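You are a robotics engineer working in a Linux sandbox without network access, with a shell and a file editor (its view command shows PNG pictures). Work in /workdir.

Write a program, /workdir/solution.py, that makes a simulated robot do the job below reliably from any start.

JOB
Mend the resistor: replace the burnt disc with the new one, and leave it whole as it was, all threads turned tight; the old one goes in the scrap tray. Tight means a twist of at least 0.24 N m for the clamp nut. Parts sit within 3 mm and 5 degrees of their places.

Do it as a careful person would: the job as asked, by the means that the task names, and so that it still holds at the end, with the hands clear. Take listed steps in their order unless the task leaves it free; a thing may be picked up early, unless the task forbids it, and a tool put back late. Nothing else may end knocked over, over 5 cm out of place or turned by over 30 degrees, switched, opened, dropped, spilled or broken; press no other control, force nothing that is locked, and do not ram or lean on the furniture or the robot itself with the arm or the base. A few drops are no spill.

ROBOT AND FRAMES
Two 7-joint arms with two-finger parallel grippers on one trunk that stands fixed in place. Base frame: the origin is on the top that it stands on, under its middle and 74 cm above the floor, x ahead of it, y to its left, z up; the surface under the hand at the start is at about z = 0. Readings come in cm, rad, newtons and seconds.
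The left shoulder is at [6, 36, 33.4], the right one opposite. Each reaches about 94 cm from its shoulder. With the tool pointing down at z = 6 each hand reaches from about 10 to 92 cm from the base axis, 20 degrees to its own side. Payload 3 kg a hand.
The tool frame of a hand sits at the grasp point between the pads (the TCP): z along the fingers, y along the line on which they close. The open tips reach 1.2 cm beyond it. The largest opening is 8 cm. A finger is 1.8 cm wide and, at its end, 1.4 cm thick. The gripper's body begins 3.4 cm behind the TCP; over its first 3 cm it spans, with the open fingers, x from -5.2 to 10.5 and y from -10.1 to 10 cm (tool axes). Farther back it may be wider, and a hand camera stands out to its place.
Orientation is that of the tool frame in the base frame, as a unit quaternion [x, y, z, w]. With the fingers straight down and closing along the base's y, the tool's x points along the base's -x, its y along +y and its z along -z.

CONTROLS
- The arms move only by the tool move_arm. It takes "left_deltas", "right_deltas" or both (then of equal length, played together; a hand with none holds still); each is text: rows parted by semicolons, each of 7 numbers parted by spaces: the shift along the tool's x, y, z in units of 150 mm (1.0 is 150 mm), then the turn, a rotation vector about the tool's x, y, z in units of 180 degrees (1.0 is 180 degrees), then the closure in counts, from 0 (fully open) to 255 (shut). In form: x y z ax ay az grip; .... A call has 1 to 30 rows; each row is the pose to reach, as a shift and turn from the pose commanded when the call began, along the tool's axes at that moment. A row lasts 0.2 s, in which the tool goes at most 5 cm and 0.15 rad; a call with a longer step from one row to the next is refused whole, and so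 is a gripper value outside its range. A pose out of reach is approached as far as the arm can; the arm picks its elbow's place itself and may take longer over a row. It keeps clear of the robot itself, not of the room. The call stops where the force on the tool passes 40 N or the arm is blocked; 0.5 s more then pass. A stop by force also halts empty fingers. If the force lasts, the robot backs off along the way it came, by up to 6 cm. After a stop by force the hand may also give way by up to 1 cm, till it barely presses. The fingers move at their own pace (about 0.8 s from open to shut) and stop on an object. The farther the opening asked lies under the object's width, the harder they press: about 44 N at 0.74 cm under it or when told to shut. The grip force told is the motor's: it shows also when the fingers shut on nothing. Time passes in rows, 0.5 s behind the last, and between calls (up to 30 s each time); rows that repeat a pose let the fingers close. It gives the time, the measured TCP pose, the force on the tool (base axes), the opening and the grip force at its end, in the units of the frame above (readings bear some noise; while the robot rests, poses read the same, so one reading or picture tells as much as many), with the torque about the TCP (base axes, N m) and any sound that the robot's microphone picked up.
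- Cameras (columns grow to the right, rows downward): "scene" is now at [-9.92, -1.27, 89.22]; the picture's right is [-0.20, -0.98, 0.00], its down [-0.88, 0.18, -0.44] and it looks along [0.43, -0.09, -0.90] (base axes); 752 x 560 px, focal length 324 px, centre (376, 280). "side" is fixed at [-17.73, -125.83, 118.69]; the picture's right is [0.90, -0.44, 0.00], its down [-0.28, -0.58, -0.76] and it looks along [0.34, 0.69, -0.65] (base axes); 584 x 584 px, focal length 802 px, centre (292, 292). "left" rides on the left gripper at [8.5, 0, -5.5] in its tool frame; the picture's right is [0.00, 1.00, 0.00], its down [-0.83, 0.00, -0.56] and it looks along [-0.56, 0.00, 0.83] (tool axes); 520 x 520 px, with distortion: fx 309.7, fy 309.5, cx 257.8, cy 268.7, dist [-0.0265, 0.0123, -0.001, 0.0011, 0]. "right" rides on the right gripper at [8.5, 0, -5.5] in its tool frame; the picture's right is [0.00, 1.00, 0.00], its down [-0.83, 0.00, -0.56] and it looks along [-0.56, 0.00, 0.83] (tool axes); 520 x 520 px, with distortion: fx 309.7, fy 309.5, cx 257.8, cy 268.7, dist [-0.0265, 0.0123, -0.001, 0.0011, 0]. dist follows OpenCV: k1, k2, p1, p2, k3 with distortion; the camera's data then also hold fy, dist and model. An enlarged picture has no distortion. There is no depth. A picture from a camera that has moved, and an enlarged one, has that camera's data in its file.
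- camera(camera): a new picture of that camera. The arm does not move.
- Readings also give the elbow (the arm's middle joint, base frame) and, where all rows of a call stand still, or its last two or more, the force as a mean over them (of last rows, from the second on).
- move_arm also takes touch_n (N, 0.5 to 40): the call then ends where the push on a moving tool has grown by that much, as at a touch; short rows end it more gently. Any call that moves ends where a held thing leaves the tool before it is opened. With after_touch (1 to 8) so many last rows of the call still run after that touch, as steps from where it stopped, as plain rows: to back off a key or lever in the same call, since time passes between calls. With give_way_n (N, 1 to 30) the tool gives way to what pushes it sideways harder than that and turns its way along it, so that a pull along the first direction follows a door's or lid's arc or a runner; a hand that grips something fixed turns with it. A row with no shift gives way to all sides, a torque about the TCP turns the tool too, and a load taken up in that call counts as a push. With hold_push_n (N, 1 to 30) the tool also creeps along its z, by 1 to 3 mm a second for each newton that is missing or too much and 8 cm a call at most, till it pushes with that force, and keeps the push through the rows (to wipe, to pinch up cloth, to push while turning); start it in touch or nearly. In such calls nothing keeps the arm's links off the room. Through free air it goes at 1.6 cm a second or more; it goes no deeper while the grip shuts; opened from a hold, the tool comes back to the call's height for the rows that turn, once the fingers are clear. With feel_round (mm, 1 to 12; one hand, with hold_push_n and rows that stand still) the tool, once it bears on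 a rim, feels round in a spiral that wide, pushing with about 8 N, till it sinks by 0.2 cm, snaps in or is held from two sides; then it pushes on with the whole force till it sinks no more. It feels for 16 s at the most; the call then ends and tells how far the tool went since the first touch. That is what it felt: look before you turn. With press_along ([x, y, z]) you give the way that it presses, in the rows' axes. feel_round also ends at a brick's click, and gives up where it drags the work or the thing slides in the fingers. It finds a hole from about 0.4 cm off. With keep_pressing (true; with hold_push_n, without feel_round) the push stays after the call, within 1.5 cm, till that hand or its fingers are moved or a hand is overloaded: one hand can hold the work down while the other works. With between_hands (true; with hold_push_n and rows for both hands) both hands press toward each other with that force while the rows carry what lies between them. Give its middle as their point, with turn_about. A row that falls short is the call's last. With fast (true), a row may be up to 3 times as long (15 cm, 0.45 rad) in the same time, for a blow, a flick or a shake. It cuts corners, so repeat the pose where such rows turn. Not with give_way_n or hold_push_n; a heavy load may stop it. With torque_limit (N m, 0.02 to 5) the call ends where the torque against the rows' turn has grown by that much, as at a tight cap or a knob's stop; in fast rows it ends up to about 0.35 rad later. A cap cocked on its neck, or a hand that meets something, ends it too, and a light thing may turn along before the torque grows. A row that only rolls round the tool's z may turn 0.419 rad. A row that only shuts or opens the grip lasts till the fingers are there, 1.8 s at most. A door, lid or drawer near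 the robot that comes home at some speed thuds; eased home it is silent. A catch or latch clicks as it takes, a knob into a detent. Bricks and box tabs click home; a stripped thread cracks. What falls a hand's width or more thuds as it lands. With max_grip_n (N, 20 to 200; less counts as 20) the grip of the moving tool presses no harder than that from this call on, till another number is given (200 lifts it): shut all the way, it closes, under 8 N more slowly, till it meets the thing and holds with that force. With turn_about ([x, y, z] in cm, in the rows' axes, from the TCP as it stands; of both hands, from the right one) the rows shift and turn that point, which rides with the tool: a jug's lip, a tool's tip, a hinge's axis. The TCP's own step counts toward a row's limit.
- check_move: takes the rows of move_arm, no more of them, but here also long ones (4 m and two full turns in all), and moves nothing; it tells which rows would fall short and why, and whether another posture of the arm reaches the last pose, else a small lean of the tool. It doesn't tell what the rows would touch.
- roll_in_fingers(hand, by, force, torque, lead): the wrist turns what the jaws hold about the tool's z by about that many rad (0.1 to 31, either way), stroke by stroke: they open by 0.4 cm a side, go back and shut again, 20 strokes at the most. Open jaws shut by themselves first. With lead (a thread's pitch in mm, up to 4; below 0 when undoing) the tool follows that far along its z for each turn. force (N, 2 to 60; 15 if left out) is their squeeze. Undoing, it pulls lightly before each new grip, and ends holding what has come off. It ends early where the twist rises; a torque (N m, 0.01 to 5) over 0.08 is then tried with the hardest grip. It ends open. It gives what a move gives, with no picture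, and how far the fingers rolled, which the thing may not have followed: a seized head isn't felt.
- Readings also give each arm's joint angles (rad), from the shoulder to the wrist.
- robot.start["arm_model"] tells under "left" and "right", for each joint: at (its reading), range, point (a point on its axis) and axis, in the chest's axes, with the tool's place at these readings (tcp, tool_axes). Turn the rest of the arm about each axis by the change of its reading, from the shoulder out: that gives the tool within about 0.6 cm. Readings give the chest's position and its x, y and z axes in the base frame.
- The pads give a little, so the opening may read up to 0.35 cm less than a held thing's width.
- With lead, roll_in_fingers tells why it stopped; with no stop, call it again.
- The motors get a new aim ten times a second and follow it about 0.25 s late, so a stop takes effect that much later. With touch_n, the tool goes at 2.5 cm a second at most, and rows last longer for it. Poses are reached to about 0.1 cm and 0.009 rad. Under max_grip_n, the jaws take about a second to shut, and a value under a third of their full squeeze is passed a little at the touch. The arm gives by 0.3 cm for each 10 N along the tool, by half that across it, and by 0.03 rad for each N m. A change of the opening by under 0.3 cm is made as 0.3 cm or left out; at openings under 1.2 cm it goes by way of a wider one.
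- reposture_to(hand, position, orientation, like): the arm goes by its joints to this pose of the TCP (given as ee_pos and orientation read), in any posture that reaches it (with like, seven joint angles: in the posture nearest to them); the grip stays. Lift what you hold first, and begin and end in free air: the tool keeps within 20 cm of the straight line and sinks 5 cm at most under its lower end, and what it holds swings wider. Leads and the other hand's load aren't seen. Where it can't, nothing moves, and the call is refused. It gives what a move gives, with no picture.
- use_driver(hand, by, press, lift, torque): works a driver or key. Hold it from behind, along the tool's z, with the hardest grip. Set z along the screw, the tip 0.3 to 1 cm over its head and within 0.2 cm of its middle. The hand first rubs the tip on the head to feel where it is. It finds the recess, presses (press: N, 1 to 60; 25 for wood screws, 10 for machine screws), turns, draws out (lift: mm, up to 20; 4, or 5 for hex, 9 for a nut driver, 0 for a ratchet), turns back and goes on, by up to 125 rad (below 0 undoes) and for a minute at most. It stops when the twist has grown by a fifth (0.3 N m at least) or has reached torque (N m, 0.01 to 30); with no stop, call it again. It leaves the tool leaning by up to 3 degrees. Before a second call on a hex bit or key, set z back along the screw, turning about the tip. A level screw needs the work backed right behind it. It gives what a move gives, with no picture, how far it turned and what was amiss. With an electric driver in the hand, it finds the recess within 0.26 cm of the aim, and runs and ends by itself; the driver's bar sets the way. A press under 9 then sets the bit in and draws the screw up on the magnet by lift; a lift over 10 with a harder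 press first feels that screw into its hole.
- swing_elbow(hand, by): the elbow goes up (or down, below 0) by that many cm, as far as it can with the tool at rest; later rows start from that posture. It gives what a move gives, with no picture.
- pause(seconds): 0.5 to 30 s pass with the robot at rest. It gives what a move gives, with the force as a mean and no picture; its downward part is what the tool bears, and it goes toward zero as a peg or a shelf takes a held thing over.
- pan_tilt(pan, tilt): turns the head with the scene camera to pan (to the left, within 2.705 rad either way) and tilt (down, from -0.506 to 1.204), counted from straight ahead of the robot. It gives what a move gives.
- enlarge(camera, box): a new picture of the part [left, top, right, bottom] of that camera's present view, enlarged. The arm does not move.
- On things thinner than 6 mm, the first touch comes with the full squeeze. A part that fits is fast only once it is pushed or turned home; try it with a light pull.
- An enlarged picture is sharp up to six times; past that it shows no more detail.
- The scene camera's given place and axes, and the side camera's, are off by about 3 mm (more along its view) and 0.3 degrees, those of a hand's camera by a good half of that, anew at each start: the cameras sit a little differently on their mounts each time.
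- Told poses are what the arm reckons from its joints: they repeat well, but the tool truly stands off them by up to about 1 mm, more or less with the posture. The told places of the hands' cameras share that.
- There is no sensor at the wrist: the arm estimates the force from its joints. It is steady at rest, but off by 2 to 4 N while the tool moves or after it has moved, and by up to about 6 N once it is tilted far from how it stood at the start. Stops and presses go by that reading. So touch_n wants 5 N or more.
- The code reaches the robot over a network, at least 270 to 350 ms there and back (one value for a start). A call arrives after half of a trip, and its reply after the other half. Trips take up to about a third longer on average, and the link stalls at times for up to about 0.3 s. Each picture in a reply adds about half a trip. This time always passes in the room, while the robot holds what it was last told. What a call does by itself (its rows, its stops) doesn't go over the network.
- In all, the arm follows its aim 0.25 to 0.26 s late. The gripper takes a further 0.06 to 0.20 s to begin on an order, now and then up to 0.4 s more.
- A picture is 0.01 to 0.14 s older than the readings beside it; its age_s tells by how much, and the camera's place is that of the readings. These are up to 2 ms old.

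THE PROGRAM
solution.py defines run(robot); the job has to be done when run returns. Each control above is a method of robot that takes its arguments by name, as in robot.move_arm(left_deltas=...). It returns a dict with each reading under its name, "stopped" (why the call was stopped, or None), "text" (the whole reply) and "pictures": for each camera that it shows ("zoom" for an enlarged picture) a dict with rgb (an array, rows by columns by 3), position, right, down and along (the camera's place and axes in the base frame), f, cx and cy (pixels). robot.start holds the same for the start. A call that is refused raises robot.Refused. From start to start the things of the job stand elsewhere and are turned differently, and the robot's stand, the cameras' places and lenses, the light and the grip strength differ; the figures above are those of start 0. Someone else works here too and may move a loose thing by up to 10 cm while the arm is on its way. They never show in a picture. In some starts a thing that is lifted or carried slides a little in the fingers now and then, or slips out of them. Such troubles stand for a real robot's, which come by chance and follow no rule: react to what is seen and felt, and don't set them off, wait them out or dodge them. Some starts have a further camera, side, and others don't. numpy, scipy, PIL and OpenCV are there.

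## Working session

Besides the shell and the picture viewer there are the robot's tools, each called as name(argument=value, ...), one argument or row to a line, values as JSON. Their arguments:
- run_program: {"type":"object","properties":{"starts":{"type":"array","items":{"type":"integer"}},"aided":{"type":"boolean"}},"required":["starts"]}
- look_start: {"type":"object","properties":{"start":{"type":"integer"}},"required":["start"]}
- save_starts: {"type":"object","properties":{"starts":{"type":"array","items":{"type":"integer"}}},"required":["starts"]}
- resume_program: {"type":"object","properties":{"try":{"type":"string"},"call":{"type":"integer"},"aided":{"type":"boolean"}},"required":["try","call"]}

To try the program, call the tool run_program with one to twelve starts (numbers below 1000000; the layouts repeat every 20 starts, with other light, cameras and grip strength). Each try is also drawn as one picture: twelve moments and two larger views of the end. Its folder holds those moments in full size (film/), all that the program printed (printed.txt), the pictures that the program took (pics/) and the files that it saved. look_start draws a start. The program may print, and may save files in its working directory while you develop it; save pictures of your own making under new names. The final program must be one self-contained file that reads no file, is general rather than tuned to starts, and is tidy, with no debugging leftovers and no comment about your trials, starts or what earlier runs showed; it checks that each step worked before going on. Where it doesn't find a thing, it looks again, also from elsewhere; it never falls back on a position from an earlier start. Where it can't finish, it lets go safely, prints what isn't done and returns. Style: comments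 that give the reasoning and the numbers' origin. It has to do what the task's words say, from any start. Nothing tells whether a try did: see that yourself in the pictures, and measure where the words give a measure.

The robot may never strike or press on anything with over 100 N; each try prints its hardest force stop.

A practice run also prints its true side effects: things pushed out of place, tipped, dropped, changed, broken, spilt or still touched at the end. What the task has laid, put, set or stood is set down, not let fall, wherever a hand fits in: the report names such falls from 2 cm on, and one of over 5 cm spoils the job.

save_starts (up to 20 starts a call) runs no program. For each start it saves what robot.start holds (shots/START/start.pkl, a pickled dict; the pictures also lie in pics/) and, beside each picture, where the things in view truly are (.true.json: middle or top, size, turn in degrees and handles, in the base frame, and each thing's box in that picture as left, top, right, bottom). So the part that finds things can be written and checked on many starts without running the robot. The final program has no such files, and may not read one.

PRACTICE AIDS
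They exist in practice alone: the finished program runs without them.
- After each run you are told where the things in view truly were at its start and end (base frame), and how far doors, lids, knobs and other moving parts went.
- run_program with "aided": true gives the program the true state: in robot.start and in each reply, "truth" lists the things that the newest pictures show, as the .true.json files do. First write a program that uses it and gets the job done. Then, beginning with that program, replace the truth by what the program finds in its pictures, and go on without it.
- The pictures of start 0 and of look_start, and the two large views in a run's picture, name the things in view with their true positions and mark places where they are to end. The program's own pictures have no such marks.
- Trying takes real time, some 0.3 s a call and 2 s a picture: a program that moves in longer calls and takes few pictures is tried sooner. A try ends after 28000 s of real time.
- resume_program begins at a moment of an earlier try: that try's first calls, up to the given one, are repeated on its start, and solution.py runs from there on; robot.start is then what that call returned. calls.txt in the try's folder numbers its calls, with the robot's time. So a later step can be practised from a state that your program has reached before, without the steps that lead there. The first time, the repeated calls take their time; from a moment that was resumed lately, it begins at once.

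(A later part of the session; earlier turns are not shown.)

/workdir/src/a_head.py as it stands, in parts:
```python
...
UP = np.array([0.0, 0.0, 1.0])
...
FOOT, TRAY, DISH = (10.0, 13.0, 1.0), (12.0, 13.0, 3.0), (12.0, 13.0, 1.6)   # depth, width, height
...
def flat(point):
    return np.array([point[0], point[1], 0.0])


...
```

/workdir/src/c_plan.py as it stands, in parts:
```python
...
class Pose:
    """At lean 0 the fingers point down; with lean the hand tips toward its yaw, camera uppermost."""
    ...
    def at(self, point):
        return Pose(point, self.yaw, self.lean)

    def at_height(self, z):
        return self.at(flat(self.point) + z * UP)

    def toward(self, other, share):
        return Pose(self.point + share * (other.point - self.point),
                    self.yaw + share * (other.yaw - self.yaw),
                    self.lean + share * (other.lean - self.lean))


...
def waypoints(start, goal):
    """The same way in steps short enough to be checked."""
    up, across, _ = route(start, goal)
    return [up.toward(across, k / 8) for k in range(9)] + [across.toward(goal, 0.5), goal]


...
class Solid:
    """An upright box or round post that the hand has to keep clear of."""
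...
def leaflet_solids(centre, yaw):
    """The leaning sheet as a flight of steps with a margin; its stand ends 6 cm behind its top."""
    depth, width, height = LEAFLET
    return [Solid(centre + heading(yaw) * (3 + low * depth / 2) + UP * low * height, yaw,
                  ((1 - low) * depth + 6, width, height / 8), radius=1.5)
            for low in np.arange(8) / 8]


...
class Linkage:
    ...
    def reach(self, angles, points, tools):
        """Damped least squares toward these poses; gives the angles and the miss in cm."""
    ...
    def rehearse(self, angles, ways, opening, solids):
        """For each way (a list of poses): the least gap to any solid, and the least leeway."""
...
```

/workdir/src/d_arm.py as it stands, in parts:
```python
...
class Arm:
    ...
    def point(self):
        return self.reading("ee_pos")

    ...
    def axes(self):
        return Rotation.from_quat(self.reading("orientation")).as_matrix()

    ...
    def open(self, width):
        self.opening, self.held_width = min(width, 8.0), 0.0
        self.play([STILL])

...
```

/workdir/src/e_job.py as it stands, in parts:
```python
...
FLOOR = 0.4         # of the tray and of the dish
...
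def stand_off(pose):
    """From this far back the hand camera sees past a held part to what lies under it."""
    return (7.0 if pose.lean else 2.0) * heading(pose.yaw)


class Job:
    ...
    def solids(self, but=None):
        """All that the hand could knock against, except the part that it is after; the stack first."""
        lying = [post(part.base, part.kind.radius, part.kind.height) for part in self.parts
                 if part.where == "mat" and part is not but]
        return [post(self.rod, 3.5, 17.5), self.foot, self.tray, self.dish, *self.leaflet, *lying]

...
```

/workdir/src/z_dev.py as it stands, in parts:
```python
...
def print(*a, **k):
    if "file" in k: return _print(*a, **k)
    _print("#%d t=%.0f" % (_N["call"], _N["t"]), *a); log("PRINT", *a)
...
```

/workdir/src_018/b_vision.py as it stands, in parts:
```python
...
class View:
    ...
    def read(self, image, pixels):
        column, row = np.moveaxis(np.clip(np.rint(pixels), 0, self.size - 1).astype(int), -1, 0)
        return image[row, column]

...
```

```bash
cd /workdir && cat > off.py <<'EOF'
import pickle, json, numpy as np, glob
src = "".join(open(f"/workdir/src/{n}.py").read() for n in ("a_head","b_vision","c_plan","d_arm","e_job"))
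exec(src)
np.set_printoptions(precision=2, suppress=True, linewidth=220)
class R:
    Refused = Exception
    def __init__(s, k): s.start = pickle.load(open(f"/workdir/shots/{k}/start.pkl","rb"))
def truth(k):
    out = {}
    for f in sorted(glob.glob(f"/workdir/shots/{k}/pics/*.true.json")):
        d = json.load(open(f))
        for t in (d if isinstance(d, list) else d.get("things", d)):
            out.setdefault(t["name"], t)
    return out
if __name__ == "__main__":
    print(truth(11))
EOF
python3 off.py; grep -h "Solid(centre" runs/022_start11/log.txt | head -1; for r in runs/020_* runs/022_* runs/018_*; do echo $r; grep -A8 "^scrap" $r/log.txt | grep -E "set_down|move_arm" | head -3 | cut -c1-200; done
```

```text
{'blue disc': {'name': 'blue disc', 'centre': [31.0, -5.5, 6.1], 'size': [4.4, 4.4, 2.2], 'yaw': -90.0, 'tilt': 0, 'foot_top_z': [5.0, 7.2]}, 'cooling fin': {'name': 'cooling fin', 'centre': [31.0, -5.5, 7.9], 'size': [5.4, 5.4, 1.4], 'yaw': -90.0, 'tilt': 0, 'foot_top_z': [7.2, 8.6]}, 'new disc': {'name': 'new disc', 'centre': [19.9, 21.0, 1.5], 'size': [4.4, 4.4, 2.2], 'yaw': -28.0, 'tilt': 0, 'foot_top_z': [0.4, 2.6]}, 'brass pressure plate': {'name': 'brass pressure plate', 'centre': [31.0, -5.5, 15.0], 'size': [4.0, 3.8, 1.2], 'yaw': -90.0, 'tilt': 0, 'foot_top_z': [14.4, 15.6]}, 'clamp nut': {'name': 'clamp nut', 'centre': [31.0, -5.5, 16.5], 'size': [3.4, 3.2, 1.9], 'yaw': -90.0, 'tilt': 0, 'foot_top_z': [15.6, 17.5]}, 'burnt disc': {'name': 'burnt disc', 'centre': [31.0, -5.5, 9.7], 'size': [4.4, 4.4, 2.2], 'yaw': -90.0, 'tilt': 0, 'foot_top_z': [8.6, 10.8]}, 'pulse scrap': {'name': 'pulse scrap', 'top': [33.0, -34.5, 0.4], 'size': [12.4, 11.4], 'yaw': -90.0}, 'leaflet': {'name': 'leaflet', 'centre': [54.9, -16.6, 13.3], 'size': [42.0, 19.3,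 26.5], 'yaw': -100.0, 'tilt': 0, 'foot_top_z': [0.0, 26.5], 'box': [-12, -2, 169, 174]}, 'scrap tray': {'name': 'scrap tray', 'centre': [33.0, -34.5, 1.5], 'size': [13.0, 12.0, 3.0], 'yaw': -90.0, 'tilt': 0, 'foot_top_z': [0.0, 3.0]}}
    Solid(centre=array([31.9, -5.7,  0. ]), yaw=np.float64(2.0), size=(10.0, 13.0, 1.0), radius=0.0, hollow=False) Solid(centre=array([ 33.7, -34.5,   0. ]), yaw=np.float64(2.0), size=(12.0, 13.0, 3.0), radius=0.0, hollow=True) Solid(centre=array([20.7, 21. ,  0. ]), yaw=np.float64(-30.0), size=(12.0, 13.0, 1.6), radius=0.0, hollow=True) Solid(centre=array([ 55.66, -16.67,   0.  ]), yaw=np.float64(-9.0), size=(np.float64(19.5), 42.0, 3.3125), radius=1.5, hollow=False)
runs/020_start1
  #124 260.9 move_arm {'right_deltas': '13 rows'} p[43.61, -36.88, 14.44] F[0.9, 0.0, 1.3] Tz 0.12 w4.34 j[-0.86  0.18  0.89  2.43 -0.27  1.14 -0.03]  
set_down(burnt disc, Pose(point=array([ 32.7, -39.5,   2.6]), yaw=np.float64(14.674358720201681), lean=30.0))
  #126 263.2 move_arm {'right_deltas': '4 rows'} p[32.64, -39.47, 6.11] F[1.3, -0.7, 1.9] Tz 0.09 w4.34 j[-0.9   0.18  0.78  2.77 -0.42  0.79  0.02]  
runs/020_start2
  #158 287.9 move_arm {'right_deltas': '11 rows'} p[38.08, -35.25, 14.74] F[0.0, -0.2, 0.9] Tz -0.16 w4.23 j[-0.11 -0.03  0.12  2.61  0.05  1.08  0.04]  ['stops so far: 2, the hardest at 40 N']
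set_down(burnt disc, Pose(point=array([ 27.7, -34.5,   2.6]), yaw=np.float64(-4.25404029163456), lean=30.0))
  #160 290.2 move_arm {'right_deltas': '4 rows'} p[27.73, -34.46, 6.01] F[-1.0, 0.7, 2.2] Tz 0.13 w4.23 j[-0.09  0.04  0.13  2.92  0.08  0.7   0.04]  ['stops so far: 2, the hardest at 40 N']
runs/020_start4
  #122 241.4 move_arm {'right_deltas': '11 rows'} p[38.87, -23.19, 14.58] F[0.9, -4.7, -2.8] Tz -0.07 w4.3 j[ 0.13  0.03  0.35  2.55 -0.27  1.06 -0.27]  
set_down(burnt disc, Pose(point=array([ 32.8, -30.5,   2.6]), yaw=np.float64(53.7957249095225), lean=30.0))
  #124 243.6 move_arm {'right_deltas': '4 rows'} p[32.8, -30.43, 6.04] F[0.2, -1.1, -1.0] Tz 0.15 w4.3 j[ 0.05  0.12  0.26  2.8  -0.5   0.73 -0.16]  
runs/020_start7
runs/022_start10
  #122 240.1 move_arm {'right_deltas': '15 rows'} p[38.25, -21.59, 14.54] F[-0.3, -1.9, -0.9] Tz 0.24 w4.3 j[-0.41  0.06  0.92  2.54 -0.29  1.07 -0.23]  
set_down(burnt disc, Pose(point=array([ 32.8, -30.5,   2.6]), yaw=np.float64(53.983533490104115), lean=30.0))
  #124 242.4 move_arm {'right_deltas': '4 rows'} p[32.78, -30.5, 6.03] F[-2.0, -0.5, -1.0] Tz 0.3 w4.3 j[-0.55  0.18  0.82  2.79 -0.64  0.78 -0.07]  
runs/022_start11
  #137 260.7 move_arm {'right_deltas': '18 rows'} p[30.41, -24.9, 14.62] F[-1.1, 0.5, -0.7] Tz -0.31 w4.36 j[ 0.17 -0.42  0.56  3.03 -0.44  0.69 -0.88]  
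set_down(burnt disc, Pose(point=array([ 33.2, -34.8,   2.6]), yaw=np.float64(109.72673117173154), lean=30.0))
  #139 263.5 move_arm {'right_deltas': '4 rows'} p[33.1, -34.82, 6.07] F[-2.6, 0.0, -0.1] Tz -0.08 w4.36 j[ 0.56  0.04 -0.42  2.95 -1.48  0.5  -0.34]  
runs/022_start12
  #123 232.6 move_arm {'right_deltas': '13 rows'} p[39.17, -27.0, 14.55] F[-0.3, -0.6, 0.3] Tz -0.06 w4.31 j[ 0.13  0.01  0.25  2.58 -0.28  1.05 -0.29]  
set_down(burnt disc, Pose(point=array([ 32.8, -35.5,   2.6]), yaw=np.float64(49.76237475105491), lean=30.0))
  #125 234.7 move_arm {'right_deltas': '4 rows'} p[32.74, -35.45, 6.0] F[0.2, -2.5, 0.0] Tz -0.29 w4.31 j[ 0.01  0.1   0.13  2.83 -0.56  0.69 -0.21]  
runs/022_start13
  #124 245.9 move_arm {'right_deltas': '15 rows'} p[34.37, -18.29, 14.61] F[-1.1, -2.5, -2.1] Tz -0.29 w4.25 j[-0.96  0.78  1.54  2.51 -0.79  1.41  0.43]  
set_down(burnt disc, Pose(point=array([ 27.6, -24.5,   2.6]), yaw=np.float64(47.84293915115859), lean=30.0))
  #126 248.0 move_arm {'right_deltas': '4 rows'} p[27.57, -24.46, 6.09] F[-2.6, -1.9, -2.2] Tz -0.04 w4.25 j[-1.03  0.77  1.34  2.77 -1.04  1.19  0.52]  
runs/022_start8
  #132 245.1 move_arm {'right_deltas': '19 rows'} p[34.39, -18.43, 14.67] F[0.9, 0.8, -0.5] Tz 0.04 w4.25 j[-0.28  0.01  0.89  2.57 -0.13  1.08 -0.13]  
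set_down(burnt disc, Pose(point=array([ 27.7, -24.7,   2.6]), yaw=np.float64(47.65721129077122), lean=30.0))
  #134 247.2 move_arm {'right_deltas': '4 rows'} p[27.63, -24.71, 6.06] F[-0.5, 1.2, -1.9] Tz 0.23 w4.25 j[-0.32  0.13  0.82  2.84 -0.37  0.76  0.02]  
runs/022_start9
runs/018_start0
  #108 254.2 move_arm {'right_deltas': '11 rows'} p[42.91, -32.42, 14.71] F[1.1, -0.7, -1.6] Tz 0.29 w4.32 j[ 0.22  0.1  -0.13  2.45  0.01  1.12  0.  ]  
set_down(burnt disc, Pose(point=array([ 32.7, -34.7,   2.6]), yaw=np.float64(4.600567338413519), lean=30.0))
  #110 256.5 move_arm {'right_deltas': '4 rows'} p[32.66, -34.73, 6.09] F[0.9, 1.0, -1.6] Tz 0.15 w4.32 j[ 0.2   0.13 -0.13  2.77  0.01  0.77 -0.04]  
runs/018_start1
runs/018_start2
runs/018_start3
  #109 247.2 move_arm {'right_deltas': '11 rows'} p[41.51, -36.48, 14.63] F[-0.9, 0.5, -0.8] Tz 0.07 w4.25 j[ 0.1   0.06 -0.14  2.5   0.09  1.1   0.07]  
set_down(burnt disc, Pose(point=array([ 32.6, -34.5,   2.6]), yaw=np.float64(-10.047609457430326), lean=30.0))
  #111 249.3 move_arm {'right_deltas': '4 rows'} p[32.57, -34.42, 6.12] F[-1.1, 0.4, -2.2] Tz 0.26 w4.25 j[ 0.13  0.12 -0.1   2.78  0.16  0.76  0.05]  
runs/018_start4
runs/018_start5
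  #120 269.9 move_arm {'right_deltas': '10 rows'} p[40.91, -26.14, 14.61] F[0.4, 0.9, 0.5] Tz 0.22 w4.32 j[ 0.13  0.08  0.17  2.47 -0.08  1.11 -0.06]  
set_down(burnt disc, Pose(point=array([ 32.7, -29.6,   2.6]), yaw=np.float64(23.856812420753265), lean=30.0))
  #122 272.0 move_arm {'right_deltas': '4 rows'} p[32.71, -29.46, 6.07] F[0.7, 0.5, 1.2] Tz 0.1 w4.32 j[ 0.11  0.14  0.14  2.75 -0.13  0.77 -0.03]  
runs/018_start6
  #108 249.4 move_arm {'right_deltas': '8 rows'} p[33.28, -15.87, 14.53] F[-1.5, 1.4, 0.7] Tz 0.0 w4.25 j[ 0.36 -0.05  0.43  2.65 -0.39  0.97 -0.45]  
set_down(burnt disc, Pose(point=array([ 33. , -24.7,   2.6]), yaw=np.float64(87.2830371392092), lean=30.0))
  #110 251.7 move_arm {'right_deltas': '4 rows'} p[33.0, -24.79, 6.06] F[0.1, 1.1, -1.4] Tz -0.29 w4.25 j[ 0.22  0.12  0.29  2.8  -0.79  0.69 -0.26]  
runs/018_start7
  #109 263.1 move_arm {'right_deltas': '23 rows'} p[35.43, 30.02, 22.31] F[1.4, 0.3, 0.7] Tz -0.27 w4.25 j[ 0.78  1.    0.93  1.18 -1.29  1.7  -0.92]  
  #110 265.9 move_arm {'right_deltas': '8 rows'} p[36.92, 35.6, 8.94] F[2.5, 0.7, 1.7] Tz -0.15 w4.25 j[ 0.74  1.23  0.92  1.21 -1.63  1.3  -1.21]  
```

```bash
cd /workdir && cat > t11.py <<'EOF'
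from off import *
import sys
def job_for(k):
    T = truth(k); job = Job(R(k))
    job.rod = flat(T["blue disc"]["centre"])
    job.foot = Solid(job.rod, 0, FOOT)
    job.tray = Solid(flat(T["scrap tray"]["centre"]), T["scrap tray"]["yaw"]+90, TRAY, hollow=True)
    job.dish = Solid(flat(T["new disc"]["centre"]), T["new disc"]["yaw"]+90, DISH, hollow=True)
    job.leaflet = leaflet_solids(flat(T["leaflet"]["centre"]), T["leaflet"]["yaw"]+90)
    job.new_disc.base = job.dish.centre + FLOOR*UP
    return job
if __name__ == "__main__":
  for k in range(20):
    job = job_for(k); L = job.arm.linkage
    yaws = np.arange(-120, 181, 15.)
    print("start", k, "tray", job.tray.centre[:2], "leaflet", job.leaflet[0].centre[:2], job.leaflet[0].yaw)
    for lean in (30,):
        start = Pose(job.rod + UP*22.5, 0, 37)
        a0 = job.arm.first_angles[None]
        for s in np.linspace(0,1,8):
            p = job.arm.pose.toward(start, s); a0,_ = L.reach(a0, p.point[None], p.axes[None])
        ways = []
        for y in yaws:
            pose = Pose(job.tray.centre + UP*2.6, y, lean)
            above = pose.at(pose.point + 7*UP); lookout = above.at(above.point + stand_off(pose))
            ways.append(waypoints(start, lookout) + [above, pose, pose.at_height(12), pose.at_height(22.5)])
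        gap, lee = L.rehearse(a0[0], ways, 5.8, job.solids())
        print("   ", " ".join(f"{int(y)}:{g:.1f}/{l:.2f}" for y,g,l in zip(yaws,gap,lee) if g > -3 and l > -0.5))
EOF
python3 t11.py
```

```text
start 0 tray [ 33.  -34.5] leaflet [ 61.89 -15.09] 4.0
    -90:0.6/0.02 -75:0.5/0.08 -60:0.6/0.14 -45:0.9/0.19 -30:0.9/0.23 -15:0.9/0.25 0:0.9/0.26 15:0.9/0.26 30:0.9/0.24 45:0.9/0.20 60:0.6/0.16 75:0.5/0.11 90:0.6/0.05 105:0.5/0.00
start 1 tray [ 33.  -39.5] leaflet [57.8  -6.75] -1.0
    -105:0.5/0.01 -90:0.6/0.07 -75:0.5/0.13 -60:0.6/0.18 -45:0.9/0.22 -30:0.9/0.25 -15:0.9/0.27 0:0.9/0.27 15:0.9/0.25 30:0.9/0.22 45:0.9/0.18 60:0.6/0.13 75:0.5/0.07 90:0.6/0.02
start 2 tray [ 28.  -34.5] leaflet [ 55.41 -14.97] 14.0
    -60:0.6/0.00 -45:0.9/0.03 -30:0.9/0.07 -15:0.9/0.10 0:0.9/0.11 15:0.9/0.10 30:0.9/0.09 45:0.9/0.06 60:0.6/0.01
start 3 tray [ 33.  -34.5] leaflet [59.19 -4.91] -4.0
    -90:0.6/0.02 -75:0.5/0.08 -60:0.6/0.14 -45:0.9/0.19 -30:0.9/0.23 -15:0.9/0.25 0:0.9/0.26 15:0.9/0.26 30:0.9/0.24 45:0.9/0.20 60:0.6/0.16 75:0.5/0.11 90:0.6/0.05 105:0.5/0.00
start 4 tray [ 33.  -29.5] leaflet [58.79  2.01] 4.0
    -90:0.6/0.01 -75:0.5/0.06 -60:0.6/0.12 -45:0.9/0.17 -30:0.9/0.22 -15:0.9/0.26 0:0.9/0.28 15:0.9/0.29 30:0.9/0.28 45:0.9/0.25 60:0.6/0.21 75:0.5/0.16 90:0.6/0.11 105:0.5/0.05 120:0.6/0.00
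start 5 tray [ 33.  -29.5] leaflet [60.14 -0.83] 11.0
    -90:0.6/0.01 -75:0.5/0.06 -60:0.6/0.12 -45:0.9/0.17 -30:0.9/0.22 -15:0.9/0.26 0:0.9/0.28 15:0.9/0.29 30:0.9/0.28 45:0.9/0.25 60:0.6/0.21 75:0.5/0.16 90:0.6/0.11 105:0.5/0.05 120:0.6/0.00Traceback (most recent call last):
  File "/workdir/t11.py", line 14, in <module>
    job = job_for(k); L = job.arm.linkage
  File "/workdir/t11.py", line 7, in job_for
    job.tray = Solid(flat(T["scrap tray"]["centre"]), T["scrap tray"]["yaw"]+90, TRAY, hollow=True)
                          ~^^^^^^^^^^^^^^
KeyError: 'scrap tray'
```

```bash
cd /workdir && python3 - <<'EOF'
import re
s=open('t11.py').read()
s=s.replace('''    job.tray = Solid(flat(T["scrap tray"]["centre"]), T["scrap tray"]["yaw"]+90, TRAY, hollow=True)''','''    job.tray = Solid(job.rod + [2,-29,0], 0, TRAY, hollow=True)''')
s=s.replace('''T = truth(k); job = Job(R(k))''','''T = truth(k); job = Job(R(k))
    if "blue disc" not in T: T["blue disc"] = T.get("burnt disc") or T["clamp nut"]''')
open('t11.py','w').write(s)
EOF
python3 t11.py 2>&1 | tail -32; python3 -c "
from off import *
j=Job(R(11)); m=j.arm.linkage.model
for k,v in m.items(): print(k); print(v)
"
```

```text
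start 4 tray [ 33.  -29.5] leaflet [58.79  2.01] 4.0
    -90:0.6/0.01 -75:0.5/0.06 -60:0.6/0.12 -45:0.9/0.17 -30:0.9/0.22 -15:0.9/0.26 0:0.9/0.28 15:0.9/0.29 30:0.9/0.28 45:0.9/0.25 60:0.6/0.21 75:0.5/0.16 90:0.6/0.11 105:0.5/0.05 120:0.6/0.00
start 5 tray [ 33.  -29.5] leaflet [60.14 -0.83] 11.0
    -90:0.6/0.01 -75:0.5/0.06 -60:0.6/0.12 -45:0.9/0.17 -30:0.9/0.22 -15:0.9/0.26 0:0.9/0.28 15:0.9/0.29 30:0.9/0.28 45:0.9/0.25 60:0.6/0.21 75:0.5/0.16 90:0.6/0.11 105:0.5/0.05 120:0.6/0.00
start 6 tray [ 33.  -24.5] leaflet [58.48 -7.67] -7.0
    -90:0.6/0.00 -75:0.5/0.07 -60:0.6/0.13 -45:0.9/0.19 -30:0.9/0.24 -15:0.9/0.28 0:0.9/0.32 15:0.9/0.33 30:0.9/0.33 45:0.9/0.32 60:0.6/0.29 75:0.5/0.24 90:0.6/0.19 105:0.5/0.13 120:0.6/0.08 135:0.9/0.00
start 7 tray [ 28.  -29.5] leaflet [54.5  -4.08] -15.0
    -45:0.9/0.02 -30:0.9/0.07 -15:0.9/0.10 0:0.6/0.13 15:0.2/0.14 30:0.9/0.13 45:0.2/0.11 60:0.6/0.08 75:0.5/0.03
start 8 tray [ 28.  -24.5] leaflet [59.3   3.64] -3.0
    -45:0.9/0.04 -30:0.9/0.09 -15:0.9/0.14 0:0.9/0.17 15:0.9/0.19 30:0.9/0.19 45:0.9/0.18 60:0.6/0.16 75:0.5/0.12 90:0.6/0.08 105:0.5/0.02
start 9 tray [ 28.  -29.5] leaflet [ 52.9  -11.05] 1.0
    -45:0.9/0.02 -30:0.9/0.07 -15:0.9/0.10 0:0.9/0.13 15:0.9/0.14 30:0.9/0.13 45:0.9/0.11 60:0.6/0.08 75:0.5/0.03
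start 10 tray [ 33.  -29.5] leaflet [60.78  5.07] 7.0
    -90:0.6/0.01 -75:0.5/0.06 -60:0.6/0.12 -45:0.9/0.17 -30:0.9/0.22 -15:0.9/0.26 0:0.9/0.28 15:0.9/0.29 30:0.9/0.28 45:0.9/0.25 60:0.6/0.21 75:0.5/0.16 90:0.6/0.11 105:0.5/0.05 120:0.6/0.00
start 11 tray [ 33.  -34.5] leaflet [ 57.85 -17.12] -10.0
    -90:0.6/0.02 -75:0.5/0.08 -60:0.6/0.14 -45:0.4/0.19 -30:-0.8/0.23 -15:0.3/0.25 0:0.4/0.26 15:-0.6/0.26 30:-0.6/0.24 45:0.7/0.20 60:0.6/0.16 75:0.5/0.11 90:0.6/0.05 105:0.5/0.00
start 12 tray [ 33.  -34.5] leaflet [ 62.49 -10.41] -4.0
    -90:0.6/0.02 -75:0.5/0.08 -60:0.6/0.14 -45:0.9/0.19 -30:0.9/0.23 -15:0.9/0.25 0:0.9/0.26 15:0.9/0.26 30:0.9/0.24 45:0.9/0.20 60:0.6/0.16 75:0.5/0.11 90:0.6/0.05 105:0.5/0.00
start 13 tray [ 28.  -24.5] leaflet [55.58 -1.47] -7.0
    -45:0.9/0.04 -30:0.9/0.09 -15:0.9/0.14 0:0.9/0.17 15:0.9/0.19 30:0.9/0.19 45:0.9/0.18 60:0.6/0.16 75:0.5/0.12 90:0.6/0.08 105:0.5/0.02
start 14 tray [ 33.  -29.5] leaflet [57.53  0.52] 12.0
    -90:0.6/0.01 -75:0.5/0.06 -60:0.6/0.12 -45:0.9/0.17 -30:0.9/0.22 -15:0.9/0.26 0:0.9/0.28 15:0.9/0.29 30:0.9/0.28 45:0.9/0.25 60:0.6/0.21 75:0.5/0.16 90:0.6/0.11 105:0.5/0.05 120:0.6/0.00
start 15 tray [ 33.  -29.5] leaflet [64.9  -7.15] 1.0
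    -90:0.6/0.01 -75:0.5/0.06 -60:0.6/0.12 -45:0.9/0.17 -30:0.9/0.22 -15:0.9/0.26 0:0.9/0.28 15:0.9/0.29 30:0.9/0.28 45:0.9/0.25 60:0.6/0.21 75:0.5/0.16 90:0.6/0.11 105:0.5/0.05 120:0.6/0.00
start 16 tray [ 33.  -34.5] leaflet [62.5  -9.25] -1.0
    -90:0.6/0.02 -75:0.5/0.08 -60:0.6/0.14 -45:0.9/0.19 -30:0.9/0.23 -15:0.9/0.25 0:0.9/0.26 15:0.9/0.26 30:0.9/0.24 45:0.9/0.20 60:0.6/0.16 75:0.5/0.11 90:0.6/0.05 105:0.5/0.00
start 17 tray [ 33.  -34.5] leaflet [ 57.1 -11.7] 0.0
    -90:0.6/0.02 -75:0.5/0.08 -60:0.6/0.14 -45:0.9/0.19 -30:0.9/0.23 -15:0.9/0.25 0:0.9/0.26 15:0.9/0.26 30:0.9/0.24 45:0.9/0.20 60:0.6/0.16 75:0.5/0.11 90:0.6/0.05 105:0.5/0.00
start 18 tray [ 33.  -29.5] leaflet [59.8   3.64] -3.0
    -90:0.6/0.01 -75:0.5/0.06 -60:0.6/0.12 -45:0.9/0.17 -30:0.9/0.22 -15:0.9/0.26 0:0.9/0.28 15:0.9/0.29 30:0.9/0.28 45:0.9/0.25 60:0.6/0.21 75:0.5/0.16 90:0.6/0.11 105:0.5/0.05 120:0.6/0.00
start 19 tray [ 23.  -24.5] leaflet [54.5  6.4] 0.0
    -15:0.9/0.00 0:0.9/0.03 15:0.9/0.05 30:0.9/0.06 45:0.9/0.06 60:0.6/0.04 75:0.5/0.01
at
[ 0.01 -0.34  0.    2.29 -0.    1.19  0.02]
range
[[-2.86  2.86]
 [-1.73  1.73]
 [-2.86  2.86]
 [ 0.1   3.04]
 [-2.86  2.86]
 [-0.58  3.12]
 [-3.65  2.08]]
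point
[[  6.   -36.     0.  ]
 [  6.   -36.     0.  ]
 [ -4.6  -36.13  29.77]
 [  3.17 -36.01  32.54]
 [ 41.9  -35.42  26.02]
 [ 41.9  -35.42  26.02]
 [ 50.7  -35.32  15.32]]
axis
[[ 0.    0.    1.  ]
 [-0.01  1.    0.  ]
 [-0.34 -0.    0.94]
 [-0.02  1.   -0.  ]
 [ 0.93  0.01 -0.37]
 [-0.02  1.   -0.  ]
 [-0.   -0.   -1.  ]]
slides
[0. 0. 0. 0. 0. 0. 0.]
tcp
[ 50.69 -35.35   5.32]
tool_axes
[[-1. -0.  0.]
 [-0.  1. -0.]
 [-0. -0. -1.]]
```

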